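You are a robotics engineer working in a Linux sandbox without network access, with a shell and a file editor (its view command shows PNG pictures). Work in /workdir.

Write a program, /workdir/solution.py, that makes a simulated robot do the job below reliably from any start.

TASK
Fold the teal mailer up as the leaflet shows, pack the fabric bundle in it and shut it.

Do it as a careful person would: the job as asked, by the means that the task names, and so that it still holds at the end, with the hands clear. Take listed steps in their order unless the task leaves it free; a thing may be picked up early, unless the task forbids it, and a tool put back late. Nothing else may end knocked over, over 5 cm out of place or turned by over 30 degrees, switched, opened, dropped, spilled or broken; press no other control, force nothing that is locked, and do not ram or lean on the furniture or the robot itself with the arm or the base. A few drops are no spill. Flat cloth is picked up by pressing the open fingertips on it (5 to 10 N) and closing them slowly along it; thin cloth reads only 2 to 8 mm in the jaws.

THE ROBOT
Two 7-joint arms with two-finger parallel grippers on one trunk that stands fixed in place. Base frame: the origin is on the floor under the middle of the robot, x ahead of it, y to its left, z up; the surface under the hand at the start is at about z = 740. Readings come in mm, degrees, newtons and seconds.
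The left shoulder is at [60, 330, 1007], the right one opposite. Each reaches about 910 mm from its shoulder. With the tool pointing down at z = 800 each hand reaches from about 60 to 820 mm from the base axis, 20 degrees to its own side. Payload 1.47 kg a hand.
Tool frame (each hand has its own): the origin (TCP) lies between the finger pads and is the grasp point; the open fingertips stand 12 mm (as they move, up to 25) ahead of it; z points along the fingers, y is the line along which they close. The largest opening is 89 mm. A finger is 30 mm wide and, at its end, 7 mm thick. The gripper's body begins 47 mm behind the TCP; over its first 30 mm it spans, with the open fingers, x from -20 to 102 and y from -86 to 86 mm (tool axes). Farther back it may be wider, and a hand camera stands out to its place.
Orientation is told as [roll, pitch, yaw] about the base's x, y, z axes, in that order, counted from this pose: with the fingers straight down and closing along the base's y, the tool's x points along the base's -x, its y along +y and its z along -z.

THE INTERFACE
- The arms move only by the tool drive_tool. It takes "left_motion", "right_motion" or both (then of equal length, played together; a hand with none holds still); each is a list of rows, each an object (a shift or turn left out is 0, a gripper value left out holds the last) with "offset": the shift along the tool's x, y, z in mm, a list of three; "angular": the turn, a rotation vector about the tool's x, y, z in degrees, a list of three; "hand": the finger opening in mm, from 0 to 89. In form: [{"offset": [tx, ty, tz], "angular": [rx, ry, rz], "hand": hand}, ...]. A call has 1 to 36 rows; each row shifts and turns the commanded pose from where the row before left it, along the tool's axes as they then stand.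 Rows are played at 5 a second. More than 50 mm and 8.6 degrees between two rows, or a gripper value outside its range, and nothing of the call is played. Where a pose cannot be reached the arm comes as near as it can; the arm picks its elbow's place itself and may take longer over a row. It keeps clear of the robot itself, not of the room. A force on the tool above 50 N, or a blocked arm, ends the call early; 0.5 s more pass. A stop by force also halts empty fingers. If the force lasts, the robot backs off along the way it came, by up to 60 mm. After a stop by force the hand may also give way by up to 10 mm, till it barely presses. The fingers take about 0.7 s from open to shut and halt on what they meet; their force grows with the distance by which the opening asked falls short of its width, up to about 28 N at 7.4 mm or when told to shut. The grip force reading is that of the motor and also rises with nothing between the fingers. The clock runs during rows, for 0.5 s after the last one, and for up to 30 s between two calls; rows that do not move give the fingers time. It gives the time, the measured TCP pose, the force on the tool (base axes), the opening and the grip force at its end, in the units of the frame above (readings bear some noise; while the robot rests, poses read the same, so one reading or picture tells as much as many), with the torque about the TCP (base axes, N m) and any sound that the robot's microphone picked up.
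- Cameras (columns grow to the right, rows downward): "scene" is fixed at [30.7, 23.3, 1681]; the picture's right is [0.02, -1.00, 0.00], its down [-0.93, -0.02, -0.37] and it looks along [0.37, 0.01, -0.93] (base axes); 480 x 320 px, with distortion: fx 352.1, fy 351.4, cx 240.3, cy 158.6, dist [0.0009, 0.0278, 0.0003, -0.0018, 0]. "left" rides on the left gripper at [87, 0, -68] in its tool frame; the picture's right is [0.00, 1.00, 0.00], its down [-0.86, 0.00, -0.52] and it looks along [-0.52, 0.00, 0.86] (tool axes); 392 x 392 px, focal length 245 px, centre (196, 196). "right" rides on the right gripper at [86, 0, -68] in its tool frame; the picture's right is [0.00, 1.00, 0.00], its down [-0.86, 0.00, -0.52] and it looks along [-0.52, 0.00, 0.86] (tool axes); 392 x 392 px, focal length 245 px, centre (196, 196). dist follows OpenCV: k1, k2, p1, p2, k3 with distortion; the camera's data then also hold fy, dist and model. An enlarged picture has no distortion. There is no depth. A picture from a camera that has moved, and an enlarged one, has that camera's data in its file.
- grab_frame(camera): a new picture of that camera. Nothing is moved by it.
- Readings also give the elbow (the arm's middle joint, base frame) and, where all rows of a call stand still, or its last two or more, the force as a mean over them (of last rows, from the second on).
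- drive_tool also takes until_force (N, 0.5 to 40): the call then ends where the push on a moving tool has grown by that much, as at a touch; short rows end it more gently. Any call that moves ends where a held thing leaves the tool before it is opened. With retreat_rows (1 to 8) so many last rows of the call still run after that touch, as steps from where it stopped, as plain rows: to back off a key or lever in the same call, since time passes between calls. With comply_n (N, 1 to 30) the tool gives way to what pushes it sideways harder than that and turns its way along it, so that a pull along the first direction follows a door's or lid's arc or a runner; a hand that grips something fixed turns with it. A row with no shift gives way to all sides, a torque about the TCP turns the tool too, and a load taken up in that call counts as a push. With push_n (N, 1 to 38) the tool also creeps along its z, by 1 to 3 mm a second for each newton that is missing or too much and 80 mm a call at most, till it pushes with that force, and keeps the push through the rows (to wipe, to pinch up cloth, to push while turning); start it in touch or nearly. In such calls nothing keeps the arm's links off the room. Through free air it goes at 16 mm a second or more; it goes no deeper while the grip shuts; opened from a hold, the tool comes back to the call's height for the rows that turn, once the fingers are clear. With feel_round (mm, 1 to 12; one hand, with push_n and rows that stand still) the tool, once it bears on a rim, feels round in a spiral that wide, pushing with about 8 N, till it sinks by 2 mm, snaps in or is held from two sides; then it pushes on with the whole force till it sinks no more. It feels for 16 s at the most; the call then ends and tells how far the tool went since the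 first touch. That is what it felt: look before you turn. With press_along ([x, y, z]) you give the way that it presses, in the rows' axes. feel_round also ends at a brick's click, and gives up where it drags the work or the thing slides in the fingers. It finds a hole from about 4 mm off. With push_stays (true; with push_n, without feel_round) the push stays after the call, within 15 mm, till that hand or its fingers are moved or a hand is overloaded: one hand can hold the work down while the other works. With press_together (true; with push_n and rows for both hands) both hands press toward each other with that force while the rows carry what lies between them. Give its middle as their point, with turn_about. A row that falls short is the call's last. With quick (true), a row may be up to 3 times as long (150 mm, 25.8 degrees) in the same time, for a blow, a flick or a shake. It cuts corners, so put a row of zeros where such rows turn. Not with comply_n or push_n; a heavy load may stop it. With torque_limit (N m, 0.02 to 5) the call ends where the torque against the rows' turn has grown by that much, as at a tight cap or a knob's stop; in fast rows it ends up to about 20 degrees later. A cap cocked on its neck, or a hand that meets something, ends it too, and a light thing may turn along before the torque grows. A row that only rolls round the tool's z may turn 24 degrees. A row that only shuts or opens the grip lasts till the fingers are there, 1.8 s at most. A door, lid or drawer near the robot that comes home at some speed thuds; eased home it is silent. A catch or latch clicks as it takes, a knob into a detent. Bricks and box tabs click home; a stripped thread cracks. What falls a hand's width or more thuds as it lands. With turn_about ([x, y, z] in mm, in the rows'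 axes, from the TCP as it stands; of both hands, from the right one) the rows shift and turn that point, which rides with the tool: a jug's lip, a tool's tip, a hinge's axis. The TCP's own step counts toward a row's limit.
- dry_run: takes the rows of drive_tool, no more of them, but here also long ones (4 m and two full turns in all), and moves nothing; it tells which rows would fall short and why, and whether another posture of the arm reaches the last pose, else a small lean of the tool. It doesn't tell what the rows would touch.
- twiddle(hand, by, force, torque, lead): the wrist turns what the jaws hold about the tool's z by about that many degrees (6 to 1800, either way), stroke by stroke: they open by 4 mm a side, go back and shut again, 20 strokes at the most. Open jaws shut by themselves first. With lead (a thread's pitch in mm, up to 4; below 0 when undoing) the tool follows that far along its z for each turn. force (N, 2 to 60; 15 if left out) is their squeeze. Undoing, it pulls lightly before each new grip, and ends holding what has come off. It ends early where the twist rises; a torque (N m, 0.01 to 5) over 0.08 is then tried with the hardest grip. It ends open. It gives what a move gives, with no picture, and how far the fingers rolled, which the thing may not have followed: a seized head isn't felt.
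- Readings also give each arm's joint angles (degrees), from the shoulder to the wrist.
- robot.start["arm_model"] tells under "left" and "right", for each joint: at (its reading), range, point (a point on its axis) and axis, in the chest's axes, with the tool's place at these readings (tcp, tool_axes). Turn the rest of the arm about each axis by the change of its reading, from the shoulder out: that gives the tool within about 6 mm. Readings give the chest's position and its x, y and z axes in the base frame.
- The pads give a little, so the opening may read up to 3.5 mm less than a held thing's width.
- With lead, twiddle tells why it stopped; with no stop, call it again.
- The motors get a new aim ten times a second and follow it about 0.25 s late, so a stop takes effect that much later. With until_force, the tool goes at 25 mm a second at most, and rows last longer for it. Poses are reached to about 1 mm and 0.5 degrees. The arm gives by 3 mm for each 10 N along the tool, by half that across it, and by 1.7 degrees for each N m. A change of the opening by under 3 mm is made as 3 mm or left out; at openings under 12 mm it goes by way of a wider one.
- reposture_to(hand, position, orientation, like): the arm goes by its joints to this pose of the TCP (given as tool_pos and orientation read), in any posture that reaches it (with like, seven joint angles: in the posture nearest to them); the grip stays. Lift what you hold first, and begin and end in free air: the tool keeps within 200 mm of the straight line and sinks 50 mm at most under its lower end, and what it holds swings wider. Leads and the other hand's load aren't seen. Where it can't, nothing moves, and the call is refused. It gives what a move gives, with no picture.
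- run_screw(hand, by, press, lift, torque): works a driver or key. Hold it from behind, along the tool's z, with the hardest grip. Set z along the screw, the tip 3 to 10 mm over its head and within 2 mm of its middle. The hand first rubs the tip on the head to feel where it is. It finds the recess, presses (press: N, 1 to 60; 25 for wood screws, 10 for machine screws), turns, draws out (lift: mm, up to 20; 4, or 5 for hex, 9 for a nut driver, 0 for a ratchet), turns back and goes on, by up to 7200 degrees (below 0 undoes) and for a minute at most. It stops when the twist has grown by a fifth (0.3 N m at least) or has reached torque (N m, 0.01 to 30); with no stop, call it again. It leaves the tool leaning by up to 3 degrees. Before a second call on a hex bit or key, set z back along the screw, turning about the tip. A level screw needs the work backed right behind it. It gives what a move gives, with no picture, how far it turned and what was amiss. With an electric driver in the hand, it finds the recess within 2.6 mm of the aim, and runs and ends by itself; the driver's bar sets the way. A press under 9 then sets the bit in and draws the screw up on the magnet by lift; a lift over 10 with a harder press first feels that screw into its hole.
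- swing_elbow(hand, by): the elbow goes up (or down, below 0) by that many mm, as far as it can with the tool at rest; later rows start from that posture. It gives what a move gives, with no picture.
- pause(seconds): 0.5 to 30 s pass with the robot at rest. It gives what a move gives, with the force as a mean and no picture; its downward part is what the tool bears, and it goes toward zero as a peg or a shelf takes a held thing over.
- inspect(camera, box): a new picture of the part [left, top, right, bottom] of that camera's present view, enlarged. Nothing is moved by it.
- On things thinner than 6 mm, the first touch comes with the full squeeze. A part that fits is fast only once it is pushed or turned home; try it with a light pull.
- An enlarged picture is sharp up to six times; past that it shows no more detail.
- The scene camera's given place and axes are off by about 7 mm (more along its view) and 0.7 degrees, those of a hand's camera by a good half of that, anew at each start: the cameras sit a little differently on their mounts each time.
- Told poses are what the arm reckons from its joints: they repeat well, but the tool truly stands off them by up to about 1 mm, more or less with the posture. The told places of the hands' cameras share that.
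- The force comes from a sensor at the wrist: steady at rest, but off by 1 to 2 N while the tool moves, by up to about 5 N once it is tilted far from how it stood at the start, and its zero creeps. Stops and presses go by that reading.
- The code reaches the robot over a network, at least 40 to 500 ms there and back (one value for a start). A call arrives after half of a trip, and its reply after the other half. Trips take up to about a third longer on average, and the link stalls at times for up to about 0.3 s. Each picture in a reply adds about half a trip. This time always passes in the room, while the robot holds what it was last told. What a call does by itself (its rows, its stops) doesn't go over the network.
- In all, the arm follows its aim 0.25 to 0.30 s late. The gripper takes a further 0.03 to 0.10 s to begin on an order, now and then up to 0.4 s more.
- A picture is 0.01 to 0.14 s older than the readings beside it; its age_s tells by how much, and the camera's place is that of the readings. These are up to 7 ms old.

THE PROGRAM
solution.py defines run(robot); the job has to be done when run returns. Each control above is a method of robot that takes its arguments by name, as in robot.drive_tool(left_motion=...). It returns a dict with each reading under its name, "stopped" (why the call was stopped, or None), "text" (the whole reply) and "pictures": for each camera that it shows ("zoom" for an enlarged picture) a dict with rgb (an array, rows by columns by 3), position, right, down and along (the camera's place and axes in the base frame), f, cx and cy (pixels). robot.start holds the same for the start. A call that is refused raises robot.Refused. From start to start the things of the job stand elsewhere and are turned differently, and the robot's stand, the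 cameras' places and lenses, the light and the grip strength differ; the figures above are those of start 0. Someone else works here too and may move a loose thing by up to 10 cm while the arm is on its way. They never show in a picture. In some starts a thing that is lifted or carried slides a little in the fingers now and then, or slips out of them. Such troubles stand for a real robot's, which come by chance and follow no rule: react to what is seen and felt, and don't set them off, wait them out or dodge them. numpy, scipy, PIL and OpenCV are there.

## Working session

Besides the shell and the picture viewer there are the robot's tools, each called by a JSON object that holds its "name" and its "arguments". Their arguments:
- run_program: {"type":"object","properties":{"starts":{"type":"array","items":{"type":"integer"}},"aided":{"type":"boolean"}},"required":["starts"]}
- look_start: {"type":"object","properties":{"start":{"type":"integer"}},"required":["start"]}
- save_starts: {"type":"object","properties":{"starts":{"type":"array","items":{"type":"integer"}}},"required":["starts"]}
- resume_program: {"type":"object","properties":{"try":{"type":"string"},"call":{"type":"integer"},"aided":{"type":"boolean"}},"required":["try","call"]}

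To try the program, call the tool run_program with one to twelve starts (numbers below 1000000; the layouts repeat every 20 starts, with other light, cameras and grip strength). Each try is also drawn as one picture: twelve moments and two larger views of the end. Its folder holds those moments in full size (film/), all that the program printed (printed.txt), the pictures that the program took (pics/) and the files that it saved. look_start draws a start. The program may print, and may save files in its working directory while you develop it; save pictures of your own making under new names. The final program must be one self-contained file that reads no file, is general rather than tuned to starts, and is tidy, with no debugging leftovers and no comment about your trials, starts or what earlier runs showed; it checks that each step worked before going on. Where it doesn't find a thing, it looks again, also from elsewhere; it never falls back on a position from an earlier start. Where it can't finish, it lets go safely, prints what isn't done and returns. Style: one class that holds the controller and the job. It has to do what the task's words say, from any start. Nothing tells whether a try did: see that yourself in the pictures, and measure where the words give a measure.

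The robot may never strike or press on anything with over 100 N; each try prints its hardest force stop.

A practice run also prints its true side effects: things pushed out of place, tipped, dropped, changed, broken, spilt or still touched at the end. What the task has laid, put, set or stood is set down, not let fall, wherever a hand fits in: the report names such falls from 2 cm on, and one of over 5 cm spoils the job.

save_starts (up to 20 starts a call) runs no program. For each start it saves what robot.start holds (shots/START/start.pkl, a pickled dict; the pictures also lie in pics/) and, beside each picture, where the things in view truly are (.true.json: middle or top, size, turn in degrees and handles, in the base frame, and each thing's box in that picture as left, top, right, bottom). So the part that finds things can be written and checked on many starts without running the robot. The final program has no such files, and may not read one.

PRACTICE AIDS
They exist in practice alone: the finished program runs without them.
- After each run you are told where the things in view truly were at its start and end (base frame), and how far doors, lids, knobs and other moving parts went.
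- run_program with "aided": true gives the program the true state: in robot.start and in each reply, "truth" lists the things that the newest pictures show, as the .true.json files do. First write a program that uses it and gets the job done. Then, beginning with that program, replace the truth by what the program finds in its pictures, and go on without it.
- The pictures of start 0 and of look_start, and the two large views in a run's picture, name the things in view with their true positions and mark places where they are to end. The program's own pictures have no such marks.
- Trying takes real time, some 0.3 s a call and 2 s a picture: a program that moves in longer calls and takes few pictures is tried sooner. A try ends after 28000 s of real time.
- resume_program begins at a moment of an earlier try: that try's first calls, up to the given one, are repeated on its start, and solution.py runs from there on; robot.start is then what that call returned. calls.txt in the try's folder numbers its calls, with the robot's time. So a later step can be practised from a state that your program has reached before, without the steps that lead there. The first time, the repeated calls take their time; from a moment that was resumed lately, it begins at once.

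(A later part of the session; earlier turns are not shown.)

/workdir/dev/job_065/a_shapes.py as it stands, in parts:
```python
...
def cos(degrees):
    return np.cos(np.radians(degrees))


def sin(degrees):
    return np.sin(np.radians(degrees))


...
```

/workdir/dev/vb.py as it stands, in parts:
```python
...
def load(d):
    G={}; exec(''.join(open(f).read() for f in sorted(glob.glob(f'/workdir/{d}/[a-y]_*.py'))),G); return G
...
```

```bash
cd /workdir; cat job/a_shapes.py job/b_motion.py
```

```text
"""Folds the teal mailer up, packs the fabric bundle in it and shuts it.

Lengths are in mm, angles in degrees, forces in N; poses are 4 x 4 matrices. The mailer's frame has its origin on
the table under the middle of the floor panel, with u toward the lid, v to the left and z up. Every fold is written
for a working left hand and a helping right hand; the other side of the mailer uses the mirror image.
"""
import re
from collections import namedtuple
from functools import partial

import cv2
import numpy as np
from scipy.optimize import least_squares
from scipy.spatial.transform import Rotation

TABLE = 740.0
HALF_CARD = 1.5
WIDE = 89
BUNDLE_LENGTH, BUNDLE_WIDTH, BUNDLE_HEIGHT = 104, 52, 29
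MOUNT_SPREAD = [1.5, 1.5, 4, 0.15, 0.15, 0.15, 0.5, 0.5]
SIGN = {'left': 1, 'right': -1}
SHOULDER = np.array([60, 330, 1007])
U, V, Z = np.eye(3)
MIRROR = np.diag([1.0, -1.0, 1.0, 1.0])
SIDE_WALL = 'outer wall', 'wall top', 'inner wall'
POINTING_DOWN = np.diag([-1.0, 1.0, -1.0, 1.0])

Step = namedtuple('Step', 'pose grip rows', defaults=(None, None, 1))
Flap = namedtuple('Flap', 'hinge out inward length')
Panel = namedtuple('Panel', 'parent hinge out outline')
Edges = namedtuple('Edges', 'panel point along out cut')
View = namedtuple('View', 'camera eye focal centre rgb')
REST = Step()
LID = Flap(np.array([54, 0, 48.5]), U, Z, 104.7)


def cos(degrees):
    return np.cos(np.radians(degrees))


def sin(degrees):
    return np.sin(np.radians(degrees))


def wrapped(degrees, least=-180):
    return (degrees - least) % 360 + least


def unit(vectors):
    return vectors / np.linalg.norm(vectors, axis=-1, keepdims=True)


def dot(a, b):
    return (a * b).sum(-1)


def shift(u=0.0, v=0.0, z=0.0):
    pose = np.eye(4)
    pose[:3, 3] = u, v, z
    return pose


def turn(axis, degrees, about=(0, 0, 0)):
    pose = np.eye(4)
    pose[:3, :3] = cv2.Rodrigues(np.radians(degrees) * np.asarray(axis, float))[0]
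    pose[:3, 3] = about - pose[:3, :3] @ about
    return pose


def carried(pose, points):
    return np.asarray(points, float) @ pose[:3, :3].T + pose[:3, 3]


def frame_at(x, y, yaw=0.0):
    return shift(x, y, TABLE) @ turn(Z, yaw)


def tool(yaw, lean=0.0, toward=0.0):
    """The tool pointing down, turned by yaw, its top leaning toward a compass direction of the frame."""
    return turn((-sin(toward), cos(toward), 0), lean) @ turn(Z, yaw) @ POINTING_DOWN


def tip_reach(grip):
    """How far the fingertips stand ahead of the TCP; the fingers swing on parallel links."""
    return np.sqrt(55.0 ** 2 - (grip / 2 - 9) ** 2) - 29.9


def tip_at(point, attitude, grip, x=0.0, y=0.0, rows=1):
    """The step that brings the place (x, y) of the fingertips' plane to a point."""
    return Step(shift(*point) @ attitude @ shift(-x, -y, -tip_reach(grip)), grip, rows)


def moved(step, u=0.0, v=0.0, z=0.0, rows=1):
    return Step(shift(u, v, z) @ step.pose, step.grip, rows)


def mirrored(step):
    return step._replace(pose=MIRROR @ step.pose @ MIRROR)


def finger_points(grip, fingers=(-1, 1), height=45):
    """Points on the pads and the slanted backs of the fingers, in the tool's frame."""
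    x, side, back, up = np.meshgrid((-15, -7, 0, 7, 15), fingers, (0, 1), np.arange(0, height, 1.5))
    return np.stack([x, side * (grip / 2 + back * (6 + 0.42 * up)), tip_reach(grip) - up], -1).reshape(-1, 3)


def flap_axes(flap, angle):
    """The way along a flap that is folded by angle, and the normal of its outer face."""
    return cos(angle) * flap.out + sin(angle) * flap.inward, sin(angle) * flap.out - cos(angle) * flap.inward


def flap_point(flap, angle, radius, off=HALF_CARD):
    along, outer = flap_axes(flap, angle)
    return flap.hinge + radius * along + off * outer


def tuck_on(slope):
    """The tuck of a lid that stands open by slope."""
    along, outer = flap_axes(LID, 180 - slope)
    return Flap(LID.hinge + LID.length * along, along, -outer, 42)


def laid_on(flap, angle, radius, attitude, grip, x=0.0, y=0.0, fingers=(-1, 1), height=45):
    """The step that lays the fingers against a flap's outer face, with the tips at radius from its hinge."""
    along, outer = flap_axes(flap, angle)
    points = carried(attitude, finger_points(grip, fingers, height) - (x, y, tip_reach(grip)))
    deepest = (points[points @ along + radius <= flap.length] @ outer).min()
    return tip_at(flap_point(flap, angle, radius, HALF_CARD - deepest), attitude, grip, x, y)


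def blank_panels():
    """The mailer's panels as they lie flat, parents before their children."""
    def across(half):
        return half + [(u, -v) for u, v in reversed(half)]

    def along(half):
        return half + [(-u, v) for u, v in reversed(half)]

    notch = [(-101 + 11 * cos(a), 11 * sin(a)) for a in (15, 50, 90)]
    panels = {
        'floor': Panel(None, (54, 0), -U, across([(-54, 103.2), (54, 103.2)])),
        'front wall': Panel('floor', (-54, 0), -U, across(notch + [(-101, 99.8), (-54, 99.8)])),
        'back wall': Panel('floor', (54, 0), U, across([(54, 99.8), (101, 99.8)])),
        'lid': Panel('back wall', (101, 0), U, across([(101, 92), (205.7, 92)])),
        'tuck': Panel('lid', (205.7, 0), U, across([(205.7, 87.6), (229, 87.6), (242, 82.5), (247.5, 69)])),
    }
    ear = [(58, 99.8), (100, 99.8), (98.3, 124.5), (82.7, 151), (60.5, 151)]
    wing = [(105.5, 92), (115, 108), (129, 119.5), (150, 130.3), (187.3, 130.3), (201, 92)]
    inner_wall = along([(51, 157), (48.7, 203.5)])
    for side, sign in SIGN.items():
        for name, parent, hinge, outline in (
                ('front ear', 'front wall', 99.8, [(-u, v) for u, v in ear]),
                ('back ear', 'back wall', 99.8, ear),
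                ('wing', 'lid', 92, wing),
                ('outer wall', 'floor', 103.2, along([(55.2, 103.2), (55.2, 150.2)])),
                ('wall top', f'{side} outer wall', 150.2, along([(51.3, 150.2), (51.3, 157)])),
                ('inner wall', f'{side} wall top', 157, inner_wall)):
            panels[f'{side} {name}'] = Panel(parent, (0, sign * hinge), sign * V, [(u, sign * v) for u, v in outline])
    return panels


PANELS = blank_panels()
MAP_SIZE = 520


def panel_map():
    """Which panel lies at each square millimetre of the flat blank; -1 stands for none."""
    labels = np.full((MAP_SIZE, MAP_SIZE), -1, np.int32)
    for index, panel in enumerate(PANELS.values()):
        cv2.fillPoly(labels, [np.round(np.array(panel.outline) + MAP_SIZE // 2).astype(np.int32)], index)
    return labels


PANEL_MAP = panel_map()


def panel_at(points):
    cells = np.clip(np.round(points[..., :2]) + MAP_SIZE // 2, 0, MAP_SIZE - 1).astype(int)
    return PANEL_MAP[cells[..., 1], cells[..., 0]]


def blank_edges(spacing=4.0):
    """Points along the cut edges and the creases of all panels."""
    rows = []
    for index, panel in enumerate(PANELS.values()):
        corners = np.array([(u, v, HALF_CARD) for u, v in panel.outline])
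        sense = np.sign(cv2.contourArea(corners[:, :2].astype(np.float32), oriented=True))
        for start, end in zip(corners, np.roll(corners, -1, 0)):
            count = int(np.linalg.norm(end - start) / spacing)
            along = unit(end - start)
            out = sense * np.cross(along, Z)
            for point in np.linspace(start, end, 2 * count + 1)[1::2]:
                rows.append((index, point, along, out, panel_at(point + 1.2 * out) < 0))
    return Edges(*map(np.array, zip(*rows)))


EDGES = blank_edges()


def panel_poses(frame, angles):
    """Where each panel of the flat blank goes when the creases are folded by these angles."""
    poses = {}
    for name, panel in PANELS.items():
        axis = (panel.out[1], -panel.out[0], 0)
        poses[name] = poses.get(panel.parent, frame) @ turn(axis, angles[name], (*panel.hinge, HALF_CARD))
    return np.array(list(poses.values()))


def first_hit(poses, eye, points):
    """How far toward each point, as a share of the way, the ray from the eye first meets a panel."""
    nearest = np.full(len(points), np.inf)
    for index, back in enumerate(np.linalg.inv(poses)):
        start = carried(back, eye)
        rays = carried(back, points) - start
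        share = (HALF_CARD - start[2]) / (rays[:, 2] + 1e-9)
        meets = (share > 0) & (panel_at(start + share[:, None] * rays) == index)
        nearest[meets] = np.minimum(nearest, share)[meets]
    return nearest


def visible_edges(poses, eye):
    """The edges at which the teal face ends as seen from the eye: panel, point on the blank, way along, way out."""
    turns, places = poses[EDGES.panel, :3, :3], poses[EDGES.panel, :3, 3]
    point, along, out = (np.einsum('nij,nj->ni', turns, part) for part in (EDGES.point, EDGES.along, EDGES.out))
    point, normal = point + places, turns[:, :, 2]
    distance = np.linalg.norm(eye - point, axis=1)
    to_eye = unit(eye - point)
    aside = unit(np.cross(along, to_eye))
    aside *= np.where(dot(aside, out) < 0, -1, 1)[:, None]
    near_face = normal * np.sign(dot(normal, to_eye))[:, None]
    in_shadow = point[:, 2:] < TABLE + 2 * HALF_CARD
    point += HALF_CARD * np.where(EDGES.cut[:, None], near_face, aside * np.where(in_shadow, 0.4, 1))
    hidden = first_hit(poses, eye, point) < 1 - 0.3 / distance
    hidden |= first_hit(poses, eye, point - 3 * aside) < 1 - 9 / distance
    outline = np.isinf(first_hit(poses, eye, point + 3 * aside)) & np.isinf(first_hit(poses, eye, point + 6 * aside))
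    shows_flutes = EDGES.cut & (dot(out, to_eye) > 0.5)
    broad = (np.abs(dot(normal, to_eye)) > 0.12) | ~EDGES.cut
    keep = ~hidden & broad & (outline | shows_flutes)
    flat = np.einsum('nji,nj->ni', turns, point - places)
    return EDGES.panel[keep], flat[keep], point[keep], along[keep], aside[keep]


def colours_at(view, eye, points):
    """The colours that a picture shows at these points; NaN outside it."""
    seen = carried(np.linalg.inv(eye), points)
    pixels = (seen[..., :2] / np.maximum(seen[..., 2:], 1.0) * view.focal + view.centre - 0.5).astype(np.float32)
    grid = pixels.reshape(-1, pixels.shape[-2], 2)
    colours = cv2.remap(view.rgb, grid, None, cv2.INTER_LINEAR, borderValue=(np.nan,) * 3)
    return colours.reshape(*points.shape)


def tealness(rgb):
    return (rgb[..., 1] - rgb[..., 0]) / (rgb[..., 1] + rgb[..., 0] + 12)


def pinkness(rgb):
    return (rgb[..., 0] + rgb[..., 2] - 2 * rgb[..., 1]) / (rgb[..., 0] + rgb[..., 2] + 2 * rgb[..., 1] + 24)


class MailerJob:
    """The two-arm controller, its eyes and the steps of the job. A step that goes wrong raises RuntimeError."""

    def __init__(self, robot):
        self.robot = robot
        self.reading = dict(robot.start)
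        self.aim = {hand: self.measured(hand) for hand in SIGN}
        self.mounts = {camera: np.zeros(len(MOUNT_SPREAD)) for camera in ('left', 'right', 'scene')}
        self.place = None
        self.angles = dict.fromkeys(PANELS, 0.0)
        self.views = []
        self.table_edge = None
        self.clicks = 0
        self.holder = None
        self.hand, self.helper, self.flip, self.frame = 'left', 'right', np.eye(4), frame_at(0, 0)

    # Moving the hands

    def work_with(self, hand, frame=None):
        """Chooses the working hand and the frame, by default the mailer's, that the next steps are given in."""
        self.hand, self.helper = hand, 'right' if hand == 'left' else 'left'
        self.flip = np.eye(4) if hand == 'left' else MIRROR
        self.frame = (frame_at(*self.place) if frame is None else frame) @ self.flip

    def measured(self, hand):
        pose = shift(*self.reading[f'{hand}_tool_pos'])
        pose[:3, :3] = Rotation.from_euler('xyz', self.reading[f'{hand}_orientation'], degrees=True).as_matrix()
        return pose @ POINTING_DOWN

    def in_base(self, pose):
        return self.frame @ pose @ self.flip

    def in_frame(self, pose):
        return np.linalg.inv(self.frame) @ pose @ self.flip

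    def aimed(self, hand):
        return Step(self.in_frame(self.aim[hand]))

    def opening(self, hand):
        return self.reading[f'{hand}_opening']

    def force(self, hand):
        return np.array(self.reading[f'{hand}_force']) @ self.frame[:3, :3]

    def fingertip(self, hand, x=0.0, y=0.0):
        return carried(self.in_frame(self.measured(hand)), (x, y, tip_reach(self.opening(hand))))

    def note(self, reply):
        self.reading.update(reply)
        self.clicks += sum(line.count('click') for line in reply['text'].splitlines() if line.startswith('heard'))
        return reply

    def settle(self):
        """Takes the poses that the hands have as the commanded ones."""
        self.aim = {hand: self.measured(hand) for hand in SIGN}

    @staticmethod
    def between(start, goal, rows):
        """The poses, one for each row, that lead from start to goal."""
        way = goal[:3, 3] - start[:3, 3]
        spin = Rotation.from_matrix(start[:3, :3].T @ goal[:3, :3]).as_rotvec(degrees=True)
        rows = max(rows, int(np.ceil(max(np.linalg.norm(way) / 45, np.linalg.norm(spin) / 8.3))))
        return [shift(*way * row / rows) @ start @ turn(spin, row / rows) for row in range(1, rows + 1)]

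    def plan(self, hand, way):
        rows = [(self.aim[hand], None)]
        for step in way:
            goal = rows[-1][0] if step.pose is None else self.in_base(step.pose)
            rows += [(pose, step.grip) for pose in self.between(rows[-1][0], goal, step.rows)]
        return rows[1:]

    def motion(self, hand, plan):
        rows = []
        for pose, grip in plan:
            change = np.linalg.inv(self.aim[hand]) @ pose
            self.aim[hand] = pose
            rows.append({'offset': change[:3, 3].tolist(),
                         'angular': Rotation.from_matrix(change[:3, :3]).as_rotvec(degrees=True).tolist()})
            if grip is not None:
                rows[-1]['hand'] = float(grip)
        return rows

    def move(self, way=(), other=(), until_force=None, carrying=False, touching=False):
        """Plays the working hand's way and the helper's together; tells whether until_force ended it."""
        plans = {hand: self.plan(hand, steps) for hand, steps in ((self.hand, way), (self.helper, other)) if steps}
        options = {'until_force': until_force} if until_force else {}
        resumed = 0
        while plans and all(plans.values()):
            length = max(map(len, plans.values()))
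            plans = {hand: plan + plan[-1:] * (length - len(plan)) for hand, plan in plans.items()}
            motions = {f'{hand}_motion': self.motion(hand, plan[:36]) for hand, plan in plans.items()}
            reply = self.note(self.robot.drive_tool(**motions, **options))
            if 'out of reach' in reply['text']:
                self.settle()
                raise RuntimeError('a pose is out of reach')
            if not reply['stopped']:
                plans = {hand: plan[36:] for hand, plan in plans.items()}
                continue
            wanted = {hand: plans.get(hand, [(self.aim[hand], None)] * length) for hand in SIGN}
            self.settle()
            slid_out = 'held thing' in reply['stopped'] and not carrying
            on_holder = f'({self.helper} hand)' in reply['stopped'] and not other
            jolted = 'passed its limit' in reply['stopped'] and (touching or on_holder)
            if (slid_out or jolted) and resumed < 5:
                # Card that slides out of the jaws and the brief jolt of a touch are part of folding, so carry on.
                resumed += 1
                found = re.search(r'row (\d+)', reply['stopped'])
                row = min(int(found.group(1)) - 1, length - 1) if found else 0
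                plans = {hand: [(pose, plan[row][1]) for pose in self.between(self.aim[hand], plan[row][0], 3)]
                         + plan[row + 1:] for hand, plan in wanted.items()}
            elif until_force and 'held thing' not in reply['stopped']:
                return True
            else:
                raise RuntimeError(reply['stopped'])
        return False

    def nudge(self, hand, by):
        steps = [moved(self.aimed(hand), *by, rows=2), REST]
        self.move(*((steps, ()) if hand == self.hand else ((), steps)), touching=True)

    def push(self, hand, way, force, stiffness):
        """Steps along way until the hand pushes with that force."""
        felt = []
        for _ in range(7):
            felt.append(-self.force(hand) @ way)
            if abs(force - felt[-1]) < max(1.4, 0.15 * force):
                return
            self.nudge(hand, way * np.clip((force - felt[-1]) / stiffness, -4, 4))
        if max(felt) < force / 2:
            raise RuntimeError('the fingers meet nothing to push on')

    def deeper(self, force):
        """The shift that adds this much to the helper's press; the arm gives way forward as well as up."""
        inward = unit((SHOULDER * (1, SIGN[self.helper], 1) - self.aim[self.helper][:3, 3]) * (1, 1, 0))
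        return (0.45 * inward @ self.frame[:3, :3] - Z) * force / 2.5

    def hold_down(self, holder, force):
        """The helper pins the mailer to the table; holder is its step with the fingertips at the table's height."""
        self.holder = holder
        self.move(other=[moved(holder, z=11, rows=3), moved(holder, z=6, rows=3),
                         moved(holder, *(3 * Z + self.deeper(0.8 * force)), rows=7), REST], touching=True)
        self.even_out(force)

    def even_out(self, force):
        """Makes the helper press straight down, so that the mailer has no pull to the side."""
        for _ in range(4):
            felt = self.force(self.helper)
            sideways = felt * (1, 1, 0)
            if abs(felt[2] - force) < 0.12 * force and np.linalg.norm(sideways) < 0.15 * force:
                return
            self.nudge(self.helper, self.deeper(np.clip(force - felt[2], -10, 10)) + sideways / 3)
        if self.force(self.helper)[2] < force / 2:
            raise RuntimeError('the mailer is not held down')

    def holder_off(self, u=0, z=25):
        grip = min(WIDE, self.holder.grip + 8)
        return [moved(self.holder, z=3, rows=3)._replace(grip=grip), Step(moved(self.holder, u, 0, z).pose, None, 2)]

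    def helper_aside(self):
        self.move(other=[moved(self.aimed(self.helper), v=-280 - self.aimed(self.helper).pose[1, 3])])

    def own_yaw(self, hand, pose):
        """A hand's yaw counted as for the left hand; at 325 the wrist meets its stop."""
        return wrapped(SIGN[hand] * np.degrees(np.arctan2(-pose[0, 1], pose[1, 1])), -35)

    def reposture(self, hand, position, own_yaw):
        """Turns a hand by the arm's joints, which also brings the elbow back to its usual place."""
        for further in (0, 20, 40, 60, 80):
            try:
                self.note(self.robot.reposture_to(
                    hand=hand, position=(position + further * np.array([1, SIGN[hand] / 2, 0])).tolist(),
                    orientation=[0, 0, float(wrapped(SIGN[hand] * own_yaw))],
                    like=[18, -10, 0, 130, 0, 60, float(own_yaw) - 162]))
            except self.robot.Refused:
                continue
            self.settle()
            return
        raise RuntimeError(f'the {hand} hand finds no way to turn')

    def fly(self, step=None, other=None, height=250):
        """Takes free hands over everything on the table and down to these steps."""
        goals = {hand: goal for hand, goal in ((self.hand, step), (self.helper, other)) if goal}
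        yaws = {hand: self.own_yaw(hand, self.in_base(goal.pose)) for hand, goal in goals.items()}
        turning = {hand: shift(330, SIGN[hand] * 210, TABLE + 290) for hand in goals
                   if abs(yaws[hand] - self.own_yaw(hand, self.aim[hand])) > 100}
        ways = {hand: [self.lifted(self.aimed(hand), height)] for hand in goals}
        if turning:
            for hand, spot in turning.items():
                ways[hand].append(Step(self.in_frame(spot @ tool(SIGN[hand] * self.own_yaw(hand, self.aim[hand])))))
            self.move(ways.get(self.hand, ()), ways.get(self.helper, ()))
            for hand, spot in turning.items():
                self.reposture(hand, spot[:3, 3], yaws[hand])
            ways = {hand: [] for hand in goals}
        for hand, goal in goals.items():
            ways[hand] += [self.lifted(goal, height), self.lifted(goal, min(height, goal.pose[2, 3] + 20)), goal]
        self.move(ways.get(self.hand, ()), ways.get(self.helper, ()))
        self.settle()

    @staticmethod
    def lifted(step, height):
        return moved(step, z=max(0.0, height - step.pose[2, 3]))

    def let_go(self):
        """Opens the jaws a little and draws both hands back along their fingers, the working hand first."""
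        self.settle()
        for hand in (self.hand, self.helper):
            pose = self.aimed(hand).pose
            steps = [Step(None, min(WIDE, self.opening(hand) + 14), 2), Step(pose @ shift(z=-80), None, 6)]
            try:
                if pose[2, 3] < 230:
                    self.move(*((steps, ()) if hand == self.hand else ((), steps)))
            except RuntimeError as trouble:
                print(f'The {hand} hand did not come free: {trouble}')
```

```bash
cd /workdir; cat job/c_eyes.py job/d_survey.py job/f_job.py job/z_run.py; cat mk.sh; cat dev/m.py; cat dev/spy.py
```

```text
    # Seeing

    def look(self, camera):
        picture = self.note(self.robot.grab_frame(camera=camera))['pictures'][camera]
        eye = shift(*picture['position'])
        eye[:3, :3] = np.array([picture[axis] for axis in ('right', 'down', 'along')]).T
        return View(camera, eye, picture['f'], np.array([picture['cx'], picture['cy']]),
                    cv2.GaussianBlur(picture['rgb'].astype(np.float32), (0, 0), 0.5))

    def eye(self, view, mounts=None):
        """A camera's pose, corrected for how it truly sits on its mount and for what its arm misjudges."""
        mount = (mounts or self.mounts)[view.camera]
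        return shift(*mount[6:]) @ view.eye @ shift(*mount[:3]) @ turn(mount[3:6], 1.0)

    def look_round(self, yaw=None, height=260):
        """Lifts both hands to either side of the mailer and takes a picture with each."""
        self.work_with('left', frame_at(np.clip(self.place[0], 300, 450), np.clip(self.place[1], -60, 60)))
        steps = []
        for hand in SIGN:
            own = yaw if yaw is not None else (0, 0, 180, 270, 270)[round(self.own_yaw(hand, self.aim[hand]) / 90)]
            steps.append(Step(shift(20 - 80 * cos(own), 125, height) @ tool(own), WIDE))
        self.fly(steps[0], mirrored(steps[1]))
        self.move([REST], [REST])
        self.views = [self.look(hand) for hand in SIGN]

    def search(self, views, xs, ys, yaws):
        """The place among these at which most of the mailer falls on teal."""
        cells = np.stack(np.meshgrid(np.arange(-96, 250, 22), np.arange(-198, 200, 22), HALF_CARD), -1).reshape(-1, 3)
        cells = cells[panel_at(cells) >= 0]
        poses = panel_poses(np.eye(4), self.angles)[panel_at(cells)]
        points = np.einsum('nij,nj->ni', poses[:, :3, :3], cells) + poses[:, :3, 3]
        spots = np.array([(x, y, 0) for x in xs for y in ys])
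        best = []
        for yaw in yaws:
            placed = spots[:, None] + carried(frame_at(0, 0, yaw), points)
            score = sum((tealness(colours_at(view, self.eye(view), placed)) > 0.15).mean(1) for view in views)
            best.append((score.max() / len(views), *spots[score.argmax(), :2], yaw))
        return max(best)[0], np.array(max(best)[1:], float)

    def find_edges(self, view, poses, reach):
        """Looks for the mailer's edges within reach of where they should be.

        Gives each edge point's panel and place on the blank, the plane through the camera on which it was seen,
        and how far off that is; the last is infinite where nothing was seen.
        """
        eye = self.eye(view)
        panel, flat, point, along, aside = visible_edges(poses, eye[:3, 3])
        offsets = np.arange(-reach - 2, reach + 2.1, 0.5)
        colours = colours_at(view, eye, point[:, None] + offsets[:, None] * aside[:, None])
        teal = tealness(colours)
        on_finger = ((colours.max(-1) < 0.4 * np.median(view.rgb.max(-1))) & (teal < 0.1)).mean(1) > 0.55
        in_view = ~np.isnan(teal).any(1) & ~on_finger
        green = np.nan_to_num(colours[..., 1] - colours[..., 0])
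        step = green[:, :-4] - green[:, 4:]
        clear = (teal[:, :-8] > 0.12) & (teal[:, 8:] < 0.7 * teal[:, :-8])
        merit = np.where(clear, step[:, 2:-2], 0) * (1 - 0.6 * (offsets[4:-4] / reach) ** 2)
        rows, peak = np.arange(len(point)), merit.argmax(1)
        window = peak[:, None] + np.arange(5)
        weights = np.maximum(step[rows[:, None], window] - 0.5 * step[rows, peak + 2][:, None], 1e-6)
        off = (weights * offsets[2:-2][window]).sum(1) / weights.sum(1)
        planes = unit(np.cross(along, point + off[:, None] * aside - eye[:3, 3]))
        planes *= np.sign(dot(planes, aside))[:, None]
        off[merit[rows, peak] < 4] = np.inf
        return panel[in_view], flat[in_view], (planes @ eye[:3, :3])[in_view], off[in_view]

    def agreement(self, views, angles, within=2.0):
        """How many edge points of the mailer, folded like this, the pictures bear out, and how many they deny."""
        poses = panel_poses(frame_at(*self.place), angles)
        near = np.concatenate([np.abs(self.find_edges(view, poses, within + 1)[3]) < within for view in views])
        return near.sum(), (~near).sum()

    def fit(self, views, reach, creases=(), cameras=()):
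        """Refines the mailer's place, the angles of these creases and the mounts of these cameras."""
        poses = panel_poses(frame_at(*self.place), self.angles)
        found = [self.find_edges(view, poses, reach) for view in views]
        found = [[part[np.isfinite(edges[3])] for part in edges[:3]] for edges in found]
        start = np.concatenate([self.place, [self.angles[name] for name in creases],
                                *[self.mounts[camera] for camera in cameras]])
        usual = np.concatenate([start[:3 + len(creases)], np.zeros(len(MOUNT_SPREAD) * len(cameras))])
        spread = np.array([30, 30, 10] + [3] * len(creases) + MOUNT_SPREAD * len(cameras))
        scale = max(0.7, reach / 3) if reach > 3 else 0.7

        def unpack(values):
            mounts = values[3 + len(creases):].reshape(-1, len(MOUNT_SPREAD))
            return (values[:3], {**self.angles, **dict(zip(creases, values[3:]))},
                    {**self.mounts, **dict(zip(cameras, mounts))})

        def misfit(values):
            place, angles, mounts = unpack(values)
            placed = panel_poses(frame_at(*place), angles)
            parts = [(values - usual) / spread]
            for view, (panel, flat, planes) in zip(views, found):
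                seen = (np.linalg.inv(self.eye(view, mounts)) @ placed)[panel]
                off = dot(planes, np.einsum('nij,nj->ni', seen[:, :3, :3], flat) + seen[:, :3, 3]) / scale
                parts.append(np.sign(off) * np.sqrt(np.log1p(off ** 2)))
            return np.concatenate(parts)

        self.place, self.angles, self.mounts = unpack(least_squares(misfit, start, x_scale=spread, max_nfev=15).x)
    def find_blank(self):
        """Finds the flat blank and, seeing it from opposite sides, learns how the hands' cameras sit."""
        for hand in SIGN:
            self.reposture(hand, (400, SIGN[hand] * 230, TABLE + 260), 0)
        for spread in (0, -120, 120):
            if spread:
                self.work_with('left', frame_at(400, spread))
                spot = Step(shift(0, 200, 300) @ tool(15), WIDE)
                self.fly(spot, mirrored(spot))
            views = [self.look(camera) for camera in self.mounts]
            cover, self.place = self.search(views, range(200, 651, 20), range(-300, 451, 20), range(-180, 180, 10))
            if cover > 0.3:
                break
        else:
            raise RuntimeError('the mailer is not to be seen')
        views = [view for view in views if view.camera in SIGN]
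        for yaw in (0, 180):
            self.look_round(yaw)
            views += self.views
        self.search_near(views[2:], 45, 12)
        self.calibrate(views)
        self.table_edge = self.find_table_edge()

    def calibrate(self, views):
        self.fit(views, 16)
        for reach in (16, 12, 8, 5, 3, 3):
            self.fit(views, reach, cameras=tuple(SIGN))

    def search_near(self, views, distance, degrees):
        x, y, yaw = self.place
        offsets = np.linspace(-distance, distance, 19)
        self.place = self.search(views, x + offsets, y + offsets, yaw + np.arange(-degrees, degrees + 1, 3))[1]

    def find_table_edge(self):
        """The x at which the table ends toward the robot: the first sharp darkening on the way from the mailer."""
        xs = np.arange(110.0, 380.0)
        points = np.stack(np.meshgrid(xs, np.arange(-320, 321, 5), TABLE), -1)[:, :, 0]
        colours = np.vstack([colours_at(view, self.eye(view), points) for view in self.views])
        light = np.where(tealness(colours) < 0.03, np.log(colours.sum(-1) + 30), np.nan)
        drops = np.ma.masked_invalid(light[:, 8:] - light[:, :-8])
        drop = np.where(drops.count(0) > 20, np.ma.median(drops, 0).filled(0), 0)
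        last = np.flatnonzero(drop > 0.35 * drop.max())[-1]
        near = slice(max(0, last - 9), last + 1)
        return np.average(xs[4:-4][near], weights=np.maximum(drop[near], 1e-3) ** 2)

    def survey(self, hoped=None):
        """Looks at the mailer afresh and measures its place and its angles, given those that a step should leave."""
        before = self.place, self.angles
        for height in (260, 310):
            self.look_round(height=height)
            for moved_by in (0, 135):
                self.place, self.angles = before
                if moved_by:
                    self.search_near(self.views, moved_by, 36)
                    self.search_near(self.views, 18, 6)
                self.measure(hoped or {})
                if self.match() > 0.6:
                    return
        raise RuntimeError('the mailer does not look as it should')

    def match(self):
        borne_out, denied = self.agreement(self.views, self.angles)
        return borne_out / max(1, borne_out + denied)

    @staticmethod
    def guesses(crease):
        """How else a crease may stand after work on it; a side wall that is not locked springs open as a whole."""
        side, _, part = crease.partition(' ')
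        if part == SIDE_WALL[0]:
            loose = [(outer, bend, bend) for outer in range(0, 51, 10) for bend in (0, 10)]
            loose += [(outer, 40, inner) for outer in range(38, 59, 5) for inner in (10, 35, 58)]
            return [dict(zip((f'{side} {name}' for name in SIDE_WALL), state)) for state in loose]
        if part in SIDE_WALL:
            return []
        return [{crease: angle} for angle in (range(0, 13, 3) if crease == 'floor' else range(-44, 116, 4))]

    def measure(self, hoped):
        def merit(guess):
            return np.subtract(*self.agreement(self.views, {**self.angles, **guess}, 3.0)) - (6 if guess else 0)

        worked = [name for name in PANELS if abs(hoped.get(name, self.angles[name]) - self.angles[name]) > 8]
        unsure = [name for name in worked if min(hoped[name], self.angles[name]) < 60]
        self.angles = {**self.angles, **hoped}
        for reach in (14, 7):
            self.fit(self.views, reach, ['back wall'])
        for name in unsure:
            self.angles.update(max([{}, *self.guesses(name)], key=merit))
        for reach in (5, 3):
            self.fit(self.views, reach, sorted({'front wall', 'back wall', 'lid', *worked} - {'floor'}))

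    def spot_bundle(self, view, base=0.0):
        """The middle and the yaw of the bundle's long side from its pink top, or None; base is its underside's z."""
        eye = self.eye(view)
        pink = cv2.morphologyEx((pinkness(view.rgb) > 0.07).astype(np.uint8), cv2.MORPH_OPEN, np.ones((3, 3)))
        _, patches, stats, _ = cv2.connectedComponentsWithStats(pink)
        areas = stats[:, cv2.CC_STAT_AREA] * (np.arange(len(stats)) > 0)
        rows, columns = np.nonzero(areas[patches] > 0.1 * areas.max())
        if len(rows) < 30:
            return None
        rays = np.c_[(np.c_[columns, rows] + 0.5 - view.centre) / view.focal, np.ones(len(rows))] @ eye[:3, :3].T
        points = (eye[:3, 3] + rays * (TABLE + base + BUNDLE_HEIGHT - eye[2, 3]) / rays[:, 2:])[:, :2]
        points = points[np.linalg.norm(points - np.median(points, 0), axis=1) < BUNDLE_LENGTH + 10]
        if len(points) < 30:
            return None
        middle, sides, yaw = cv2.minAreaRect(points.astype(np.float32))
        if abs(max(sides) - BUNDLE_LENGTH) > 22 or abs(min(sides) - BUNDLE_WIDTH) > 22:
            return None
        return np.array([*middle, yaw if sides[0] > sides[1] else yaw + 90])

    def find_bundle(self):
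        for view in self.views[::-1] + [self.look('scene')]:
            found = self.spot_bundle(view)
            if found is not None:
                return found
        for x, y in ((420, -230), (340, -280), (520, -200), (420, -60), (420, 230), (520, 200)):
            self.work_with('left' if y > 0 else 'right', frame_at(0, 0))
            self.fly(Step(shift(x, abs(y), 260) @ tool(20), WIDE), Step(shift(400, -280, 260) @ tool(-20), WIDE))
            found = self.spot_bundle(self.look(self.hand))
            if found is not None:
                return found
        raise RuntimeError('the bundle is not to be seen')


    # The job

    def steps(self):
        """The job in the leaflet's order: what is to be done, how, the angles that it should leave, and its test."""
        def past(angle, *creases):
            return lambda: min(self.angles[name] for name in creases) > angle

        def ears(end, angle):
            return {f'{side} {end} ear': angle for side in SIGN}

        upright = {'front wall': 88, 'back wall': 91}
        yield 'clear the bundle out of the way', self.park_bundle, {}, self.bundle_out_of_the_way
        yield 'lay the blank in front of the robot', self.place_blank, {}, self.blank_in_place
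        yield 'raise the front wall', self.raise_front_wall, {'back wall': 10, 'front wall': 36}, past(28, 'front wall')
        yield ('crease the front wall', self.crease_front_wall, {'floor': 10, 'front wall': 88, **ears('front', -34)},
               past(80, 'front wall'))
        yield 'draw the mailer near', self.draw_near, {}, lambda: self.place[0] < self.near_place() + 10
        yield ('fold the back wall', self.fold_back_wall, {'floor': 0, 'back wall': 92, **ears('back', -34)},
               past(83, 'back wall'))
        yield 'carry the mailer out', self.square_walls, upright, self.box_in_place
        for side in ('right', 'left'):
            folded = {f'{side} back ear': 82, f'{side} front ear': 82}
            yield (f'fold the {side} ears', partial(self.fold_ears, side),
                   {**folded, 'front wall': 81, 'back wall': 84}, past(68, *folded))
        for side in ('left', 'right'):
            wall = [f'{side} {part}' for part in SIDE_WALL]
            yield (f'raise the {side} wall', partial(self.raise_side_wall, side),
                   {**dict(zip(wall, (43, 11, 10))), 'back wall': 87}, past(25, wall[0]))
            if side == 'left':
                yield 'square the walls', self.square_walls, upright, self.box_in_place
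            yield (f'roll the {side} wall in', partial(self.roll_side_wall, side),
                   dict.fromkeys(wall + [f'{side} back ear', f'{side} front ear'], 89), past(72, *wall))
        yield 'fold the tuck', self.fold_tuck, {'tuck': 50}, past(36, 'tuck')
        for side in ('right', 'left'):
            yield f'fold the {side} wing', partial(self.fold_wing, side), {f'{side} wing': 89}, past(77, f'{side} wing')
        yield 'lean the lid back', self.lean_lid_back, {'lid': -18, 'tuck': 38}, lambda: self.lid_slope() > 102
        yield 'pack the bundle', self.pack_bundle, {}, self.bundle_packed
        yield 'bend the tuck again', self.bend_tuck, {'back wall': 91, 'lid': 0, 'tuck': 54}, past(44, 'tuck')
        yield 'lower the lid', self.lower_lid, {'lid': 44}, lambda: self.lid_slope() < 65
        yield 'shut the lid', self.shut_lid, {'back wall': 91, 'lid': 91, 'tuck': 88}, lambda: self.lid_slope() < 6

    def carry_out(self, name, action, hoped, done):
        """Does a step until a fresh look shows that it worked; one that folds nothing is left out if not needed."""
        if not hoped and done():
            return
        for _ in range(4):
            try:
                action()
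            except (RuntimeError, self.robot.Refused) as trouble:
                print(f'Trouble while trying to {name}: {trouble}')
                self.let_go()
            self.survey(hoped)
            if done():
                return
        raise RuntimeError('four tries did not do it')

    def run(self):
        name = 'find the mailer'
        try:
            self.find_blank()
            for name, *step in self.steps():
                self.carry_out(name, *step)
            print('The mailer is folded, packed and shut.')
        except (RuntimeError, self.robot.Refused) as trouble:
            self.let_go()
            print(f'Not done: {name}, and all that follows it ({trouble}).')
def run(robot):
    MailerJob(robot).run()
#!/bin/bash
# mk.sh dev -> development build; mk.sh -> final build
cd /workdir
if [ "$1" = dev ]; then cat job/[a-y]_*.py dev/spy.py dev/m.py > solution.py; else cat job/[a-z]_*.py > solution.py; fi
python3 -m py_compile solution.py
def run(robot):
    Spy(robot).run()


# ---- development only
import os,pickle
np.set_printoptions(precision=1,suppress=True,linewidth=200)
LOG=[]
def log(*a):
    LOG.append(' '.join(map(str,a))); open('log.txt','w').write('\n'.join(LOG)+'\n')
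AB={n:''.join(w[0] for w in n.split()).upper() for n in PANELS}
def true_name(n): return 'teal mailer '+{'tuck':'tuck flap'}.get(n,n.replace(' wing',' lid wing'))
class Tap:
    def __init__(s,r): s.r=r; s.n=0; s.start=r.start; s.Refused=r.Refused
    def __getattr__(s,k):
        def f(**kw):
            s.n+=1; return getattr(s.r,k)(**kw)
        return f
class Spy(MailerJob):
    STATE=None; TRUST=False; UNTIL=None; FROM=None; CALL0=0; PEEK=()
    def __init__(s,robot):
        s.T={}; s.k=0; s.name='start'; s.taken=[]; super().__init__(Tap(robot)); s.robot.n=s.CALL0
    def note(s,r):
        if r.get('pictures') and r.get('truth'): s.T.update({t['name']:t for t in r['truth']})
        for l in r['text'].splitlines():
            if l.startswith('heard') or 'out of reach' in l: log('  !!',l[:160])
        if r['stopped']: log('  STOP',r['stopped'][:120])
        return super().note(r)
    CHUNK=99
    def move(s,way=(),other=(),**kw):
        import sys; name=sys._getframe(1).f_code.co_name; peek=name in s.PEEK
        n=s.CHUNK if peek and not other else 999
        for part in ([way[i:i+n] for i in range(0,len(way),n)] if len(way)>n else [way]):
            try: r=super().move(part,other,**kw)
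            finally:
                log(f'  {s.robot.n} {name[:9]}',*[f"{'HO'[i]}{s.fingertip(h)}F{s.force(h)}g{s.opening(h):.0f}" for i,h in enumerate((s.hand,s.helper))])
                if peek:
                    s.T={}; MailerJob.look(s,'scene'); pl,ang=s.truth()
                    log('     peek',s.fmt(ang),'tilt',s.T.get('teal mailer',{}).get('tilt'),None if pl is None else pl-s.place,*([np.round(s.reading[h+'_joint angles']).astype(int) for h in (s.hand,s.helper)] if s.JOINTS else []))
                    if s.SHOTS: [MailerJob.look(s,h) for h in SIGN]
        return r
    JOINTS=False; SHOTS=False; ONCE=()
    def carry_out(s,n,a,c,d):
        if not n.startswith(s.ONCE): return super().carry_out(n,a,c,d)
        a(); s.survey(c)
        if not d(): raise RuntimeError('once')
    def look(s,c):
        v=super().look(c); s.taken.append((c,s.reading['pictures'][c])); return v
    def look_round(s,*a,**k):
        s.T={}; super().look_round(*a,**k)
    def truth(s):
        ang={n:s.T[true_name(n)]['now'] for n in PANELS if true_name(n) in s.T and 'now' in s.T[true_name(n)]}
        if 'teal mailer' in s.T: ang['floor']=s.T['teal mailer'].get('tilt',0)
        N=[n for n in ('front wall','back wall','left outer wall','right outer wall') if true_name(n) in s.T]
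        a=[PANELS[n].hinge for n in N]; b=[s.T[true_name(n)]['pivot'][:2] for n in N]
        if 'teal mailer' in s.T: a.append((0,0)); b.append(s.T['teal mailer']['centre'][:2])
        if len(a)<2: return None,ang
        a,b=np.array(a,float),np.array(b,float); a0,b0=a-a.mean(0),b-b.mean(0)
        y=np.arctan2((a0[:,0]*b0[:,1]-a0[:,1]*b0[:,0]).sum(),(a0*b0).sum())
        return np.array([*(b.mean(0)-np.array([[np.cos(y),-np.sin(y)],[np.sin(y),np.cos(y)]])@a.mean(0)),np.degrees(y)]),ang
    def fmt(s,ang,est=None):
        return ' '.join(f"{AB[n]}={a:.0f}"+(f"({est[n]-a:+.0f})" if est and abs(est[n]-a)>2.5 else '') for n,a in ang.items() if abs(a)>2.5 or (est and abs(est[n]-a)>2.5))
    def state(s): return {k:pickle.loads(pickle.dumps(getattr(s,k))) for k in ('mounts','place','angles','table_edge')}
    def record(s,before,creases):
        place,ang=s.truth(); s.k+=1
        pickle.dump(dict(name=s.name,before=before,after=s.state(),creases=creases,truth=(place,ang),things=s.T,taken=s.taken,call=s.robot.n),open(f'sv{s.k:02d}.pkl','wb')); s.taken=[]
        log(f'#{s.k} call {s.robot.n} t{s.reading["t"]:.0f} {s.name}: place',s.place,'err',None if place is None else s.place-place,f'match {s.match():.2f}',s.fmt(ang,s.angles))
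        if s.TRUST and place is not None:
            s.angles.update(ang)
            if np.abs(s.place-place).max()>3: s.place=place
    def find_blank(s):
        if s.STATE:
            s.__dict__.update(s.STATE); s.views=[s.look(h) for h in SIGN]; return
        super().find_blank(); log('# edge',round(s.table_edge,1),s.mounts['left'],s.mounts['right']); s.record(None,())
    def survey(s,creases={}):
        before=s.state()
        if s.TRUST:
            s.look_round(); s.measure(creases); s.record(before,creases); return
        try: super().survey(creases)
        finally: s.record(before,creases)
    def steps(s):
        on=s.FROM is None
        for st in super().steps():
            on=on or st[0]==s.FROM
            if not on: continue
            s.name=st[0]; yield st
            if st[0]==s.UNTIL: return
```

```bash
cd /workdir; cat dev/off.py; cat dev/geo.py
```

```text
"offline kinematic run of the real program"
import sys; sys.path.insert(0,'/workdir/dev')
import geo,kin,json,glob,numpy as np
from scipy.spatial import cKDTree as KD
G={}; exec(''.join(open(f).read() for f in sorted(glob.glob('/workdir/job/[a-y]_*.py'))),G); globals().update({k:v for k,v in G.items() if k[:2]!='__'})
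class Refused(Exception): pass
class Off(MailerJob):
    def __init__(s,st):
        r=geo.Fake(); r.Refused=Refused; super().__init__(r)
        T={t['name']:t for f in glob.glob(f'/workdir/shots/{st}/pics/*.true.json') for t in json.load(open(f))['things']}
        m=T['teal mailer']; s.place=np.array([*m['centre'][:2],wrapped(m['yaw']+90)]); b=T['fabric bundle']; s.bundle=np.array([*b['centre'][:2],b['yaw']])
        s.table_edge={0:165,3:185}.get(st,237 if s.place[0]>352 else 200); s.packed=False
    def find_blank(s):
        for hand in SIGN: s.reposture(hand,(400,SIGN[hand]*230,TABLE+260),0)
        for yaw in (0,180): s.look_round(yaw)
        s.robot.report('find')
    def look(s,c): return None
    def survey(s,c=()): s.look_round()
    def push(s,*a): pass
    def even_out(s,*a): pass
    def overbend(s,*a): pass
    def spot_bundle(s,v,base=0): return s.bundle
    def grip_bundle(s): s.move([Step(None,52)]); return True
    def park_bundle(s):
        super().park_bundle(); s.bundle=np.array([*s.aim['right'][:2,3],s.bundle[2]])
    def pack_bundle(s): super().pack_bundle(); s.packed=True
    def bundle_packed(s): return s.packed
    def opening(s,h): return max(3,super().opening(h))
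    def fly(s,*a,**k):
        m=(PANEL_MAP>=0); ij=np.argwhere(m)[::7]; P=np.c_[ij[:,1]-260,ij[:,0]-260,np.full(len(ij),1.5)]; idx=PANEL_MAP[ij[:,0],ij[:,1]]
        po=panel_poses(frame_at(*s.place),s.angles)[idx]; W=np.einsum('nij,nj->ni',po[:,:3,:3],P)+po[:,:3,3]
        s.robot.box=(KD(W),np.array([''.join(w[0] for w in n.split()).upper() for n in PANELS])[idx])
        super().fly(*a,**k); s.robot.box=None
    def carry_out(s,name,*a):
        super().carry_out(name,*a); s.robot.report(name[:22])
        if name.startswith('lay') and SHORT: raise SystemExit
st=int(sys.argv[1]); SHORT=len(sys.argv)>2
J=Off(st); print('==',st,J.place,J.bundle); J.run()
"offline clearance / reach checker"
import sys; sys.path.insert(0,'/workdir/dev')
from lib import *
import kin, warnings; warnings.simplefilter('ignore')
from scipy.spatial import cKDTree as KD
from functools import lru_cache
def shell(x,y,z,st=4):
    G=np.stack(np.meshgrid(*[np.linspace(a,b,max(2,int(abs(b-a)/st)+2)) for a,b in (x,y,z)],indexing='ij'),-1)
    m=np.ones(G.shape[:3],bool); m[1:-1,1:-1,1:-1]=False; return G[m]
@lru_cache(None)
def parts(g):
    t=tipz(g); f=[];k=[]
    for s in np.arange(0,92,3):
        w=15 if s<37 else 20
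        for sg in (-1,1): (f if s<37 else k).append(shell((-w,w),(sg*(g/2 if s<60 else 10),sg*(g/2+min(41.5,6+.5*s))),(t-s,t-s),3))
    b=[shell((-20,20),(-40,40),(-47,-65))]
    for z in np.arange(65,172,5):
        w=np.interp(z,(65,130),(24,37.5)); q=shell((-w,w),(-55,55),(-z,-z),5); b.append(q[(abs(q[:,0])>w-1)|(abs(q[:,1])>54)|(z==65)])
    b.append(shell((-48,-20),(-17,17),(-75,-120)))
    b.append(np.array([(44*np.cos(a),44*np.sin(a),-z) for z in range(172,290,6) for a in np.linspace(0,6.28,40)]))
    c=[shell((72,102),(-15,15),(-53,-85))]+[shell((x-4,x+4),(-5,5),(z,z)) for x,z in zip(np.linspace(80,37,14),np.linspace(-80,-140,14))]
    return dict(finger=np.vstack(f),knuckle=np.vstack(k),body=np.vstack(b),camera=np.vstack(c))
def cloud(p,R,g): return {n:p+q@R.T for n,q in parts(int(round(g))).items()}
def poly(P,st=2.5):
    P=np.array(P,np.float32); lo,hi=P.min(0),P.max(0)
    G=np.stack(np.meshgrid(np.linspace(lo[0],hi[0],int((hi[0]-lo[0])/st)+2),np.linspace(lo[1],hi[1],int((hi[1]-lo[1])/st)+2)),-1).reshape(-1,2)
    G=np.array([q for q in G if cv2.pointPolygonTest(P,(float(q[0]),float(q[1])),True)>-.1]); return np.c_[G,np.full(len(G),1.5)]
rect=lambda a,b,c,d:[(a,c),(b,c),(b,d),(a,d)]
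PAN={'base':(None,None,None,rect(-54,54,-103,103)),'FW':('base',(-54,0),(0,1,0),rect(-101,-54,-101,101)),'BW':('base',(54,0),(0,-1,0),rect(54,101,-101,101)),
 'L':('BW',(101,0),(0,-1,0),rect(101,205.7,-93.5,93.5)),'TF':('L',(205.7,0),(0,-1,0),[(205.7,-88),(230,-88),(243,-82),(248,-70),(248,70),(243,82),(230,88),(205.7,88)])}
for n,s in (('L',1),('R',-1)):
    ear=lambda k:[(k*58,s*100),(k*100,s*100),(k*98,s*126),(k*83,s*152),(k*61,s*152)]
    PAN.update({n+'FE':('FW',(0,s*99.8),(s,0,0),ear(-1)),n+'BE':('BW',(0,s*99.8),(s,0,0),ear(1)),
     n+'LW':('L',(0,s*92),(s,0,0),[(106,s*92),(110,s*100),(116,s*110),(126,s*120),(150,s*132),(188,s*132),(201,s*118),(201,s*92)]),
     n+'OW':('base',(0,s*103.2),(s,0,0),rect(-56,56,s*103.2,s*150.2)),n+'WT':(n+'OW',(0,s*150.2),(s,0,0),rect(-54,54,s*150.2,s*157)),
     n+'IW':(n+'WT',(0,s*157),(s,0,0),[(-53,s*157),(53,s*157),(49,s*204),(38,s*207),(-38,s*207),(-49,s*204)])})
PTS={n:poly(v[3]) for n,v in PAN.items()}
def panels(ang,F):
    T={}; out={}
    for n,(par,P,ax,_) in PAN.items():
        if par is None: T[n]=(F.M,F.o)
        else:
            Q=rot(ax,ang.get(n,0)); P=A(*P,1.5); R,t=T[par]; T[n]=(R@Q,R@(P-Q@P)+t)
        out[n]=PTS[n]@T[n][0].T+T[n][1]
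    return out
def gap(a,b): return KD(b).query(a)[0].min()
def box_gap(C,ang,F,skip=()):
    P=panels(ang,F); t={n:KD(c) for n,c in C.items()}
    return min((t[n].query(q)[0].min()-1.5,n,m) for n in C for m,q in P.items() if (n,m) not in skip and m not in skip)
class Fake:
    fake=True
    def __init__(s):
        s.q={h:kin.ik(h,A(400,SG[h]*230,980),R0,[18,-10,0,130,0,60,-162])[0] for h in SG}; s.P={h:(A(400,SG[h]*230,980),R0) for h in SG}; s.g={h:89 for h in SG}
        s.t=0; s.reset(); s.start=s.read()
    box=None
    def setbox(s,ang,F,skip=()):
        P={n:q for n,q in panels(ang,F).items() if n not in skip}; s.box=(KD(np.vstack(list(P.values()))),np.concatenate([[n]*len(q) for n,q in P.items()]))
    def reset(s): s.w={}
    def worst(s,k,v):
        if k not in s.w or v<s.w[k]: s.w[k]=v
    def read(s):
        r=dict(t=s.t,stopped=None,text='',pictures={})
        for h in SG: r.update({h+'_tool_pos':s.P[h][0],h+'_orientation':to_rpy(s.P[h][1]),h+'_force':A(0,0,0),h+'_opening':s.g[h],h+'_finger_force':0,h+'_joint angles':s.q[h].round()})
        return r
    def drive_tool(s,left_motion=None,right_motion=None,**kw):
        M={h:m for h,m in (('left',left_motion),('right',right_motion)) if m}
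        for i in range(len(next(iter(M.values())))):
            for h,m in M.items():
                p,R=s.P[h]; s.P[h]=(p+R@A(*m[i]['offset']),R@Rot.from_rotvec(m[i]['angular'],degrees=True).as_matrix()); s.g[h]=m[i].get('hand',s.g[h])
                s.q[h],ep,er=kin.ik(h,*s.P[h],s.q[h],45); lo,hi=np.array(kin.S['arm_model'][h]['range']).T; mg=np.minimum(s.q[h]-lo,hi-s.q[h])
                s.worst('ik '+h[0],(-round(ep+er,1),)); s.worst('joint '+h[0],(round(mg.min()),int(mg.argmin())+1))
            C={h:cloud(*s.P[h],s.g[h]) for h in SG}; s.t+=.2
            if np.linalg.norm(s.P['left'][0]-s.P['right'][0])<330:
                t={n:KD(c) for n,c in C['left'].items()}
                s.worst('hands',min((round(t[n].query(c[::2])[0].min()),n,m) for n in t for m,c in C['right'].items()))
            if s.box:
                for h in M:
                    for n,c in C[h].items():
                        D,I=s.box[0].query(c[::2],distance_upper_bound=9)
                        for m in set(s.box[1][I[D<9]]): s.worst(f'{h[0]}.{n}-{m}',(round(D[D<9][s.box[1][I[D<9]]==m].min()-1.5),))
            for h in SG: s.worst('table',min((round(c[:,2].min()-740),h[0],n) for n,c in C[h].items() if n!='finger'))
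        s.t+=1; return s.read()
    def reposture_to(s,hand,position,orientation,like):
        s.P[hand]=(A(*position),rpy(*orientation)); s.q[hand]=kin.ik(hand,*s.P[hand],like)[0]; s.t+=3; return s.read()
    def report(s,tag): print(tag,f't{s.t:.0f}',*[f'{k}:{",".join(map(str,v))}' for k,v in sorted(s.w.items()) if not(k[:2]=='ik' and v[0]>-1) and not(k[0]=='j' and v[0]>15) and not(k=='hands' and v[0]>40) and not(k=='table' and v[0]>30)]); s.reset()
def place(d,h,p,yaw):
    d.go(**{h:turn_way(d,h,p,cur_yaw(d,h),yaw)}); d.r.reset()
def offline(*files):
    G=dict(globals())
    for f in files: exec(open('/workdir/dev/'+f).read(),G)
    import lib
    nop=lambda *a,**k: None
    G.update(push_to=nop,bear=nop,rep=lambda d,F,tag,*a:d.r.report(tag),base=lambda d,F=None:d.F,variant=lambda:0); lib.Hold.firm=nop; lib.Dev.look=nop
    d=Dev(Fake()); return G,d
```

```bash
cd /workdir; cat > dev/lf.py <<'E'
import json,glob,numpy as np,re
for st in range(20):
    T={t['name']:t for f in glob.glob(f'/workdir/shots/{st}/pics/*.true.json') for t in json.load(open(f))['things']}
    if st==0: print([ (k) for k in T if 'mailer' not in k]); print([v for k,v in T.items() if 'leaflet' in k])
    L=[v for k,v in T.items() if 'leaflet' in k][0]; m=T['teal mailer']; b=T['fabric bundle']
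    c=np.array(L['centre'][:2]); y=np.radians(L['yaw']); a=np.array([np.cos(y),np.sin(y)]); n=np.array([-a[1],a[0]]); n*=np.sign(n[0])
    p=c-n*96.5; e=[p-210*a,p+210*a]
    x0=p[0]+(0-p[1])*a[0]/a[1]
    print(st,'leaf',np.round(c),round(L['yaw']),'edge',np.round(e[0]),np.round(e[1]),'x@0',round(x0),'| mailer',np.round(m['centre'][:2]),round((m['yaw']+90+180)%360-180),'| bundle',np.round(b['centre'][:2]))
E
python3 dev/lf.py; grep -h '# edge' runs/06[45]*/log.txt | cut -c1-14 | tr '\n' ' '; ls runs | tail -18
```

```text
['fabric bundle', 'leaflet']
[{'name': 'leaflet', 'centre': [744.0, 90.0, 873.0], 'size': [420.0, 193.0, 265.0], 'yaw': -95.0, 'tilt': 0, 'foot_top_z': [740.0, 1005.0], 'box': [0, 239, 233, 392]}]
0 leaf [744.  90.] -95 edge [666. 308.] [ 630. -111.] x@0 639 | mailer [299. 100.] -2 | bundle [ 391. -175.]
# edge 181.7 [ # edge 182.6 [ # edge 232.6 [ # edge 182.5 [ # edge 236.0 [ # edge 228.2 [ # edge 233.3 [ # edge 181.9 [ # edge 183.2 [ # edge 181.5 [ # edge 180.9 [ # edge 181.9 [ # edge 234.9 [ # edge 235.6 [ # edge 231.2 [ # edge 233.0 [ 063_start23
063_start25
064_start40
064_start41
064_start42
064_start43
064_start44
064_start46
064_start47
064_start50
065_start45
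065_start48
065_start49
065_start51
065_start52
065_start53
065_start55
065_start58Traceback (most recent call last):
  File "/workdir/dev/lf.py", line 5, in <module>
    L=[v for k,v in T.items() if 'leaflet' in k][0]; m=T['teal mailer']; b=T['fabric bundle']
      ~~~~~~~~~~~~~~~~~~~~~~~~~~~~~~~~~~~~~~~~~~^^^
IndexError: list index out of range
```

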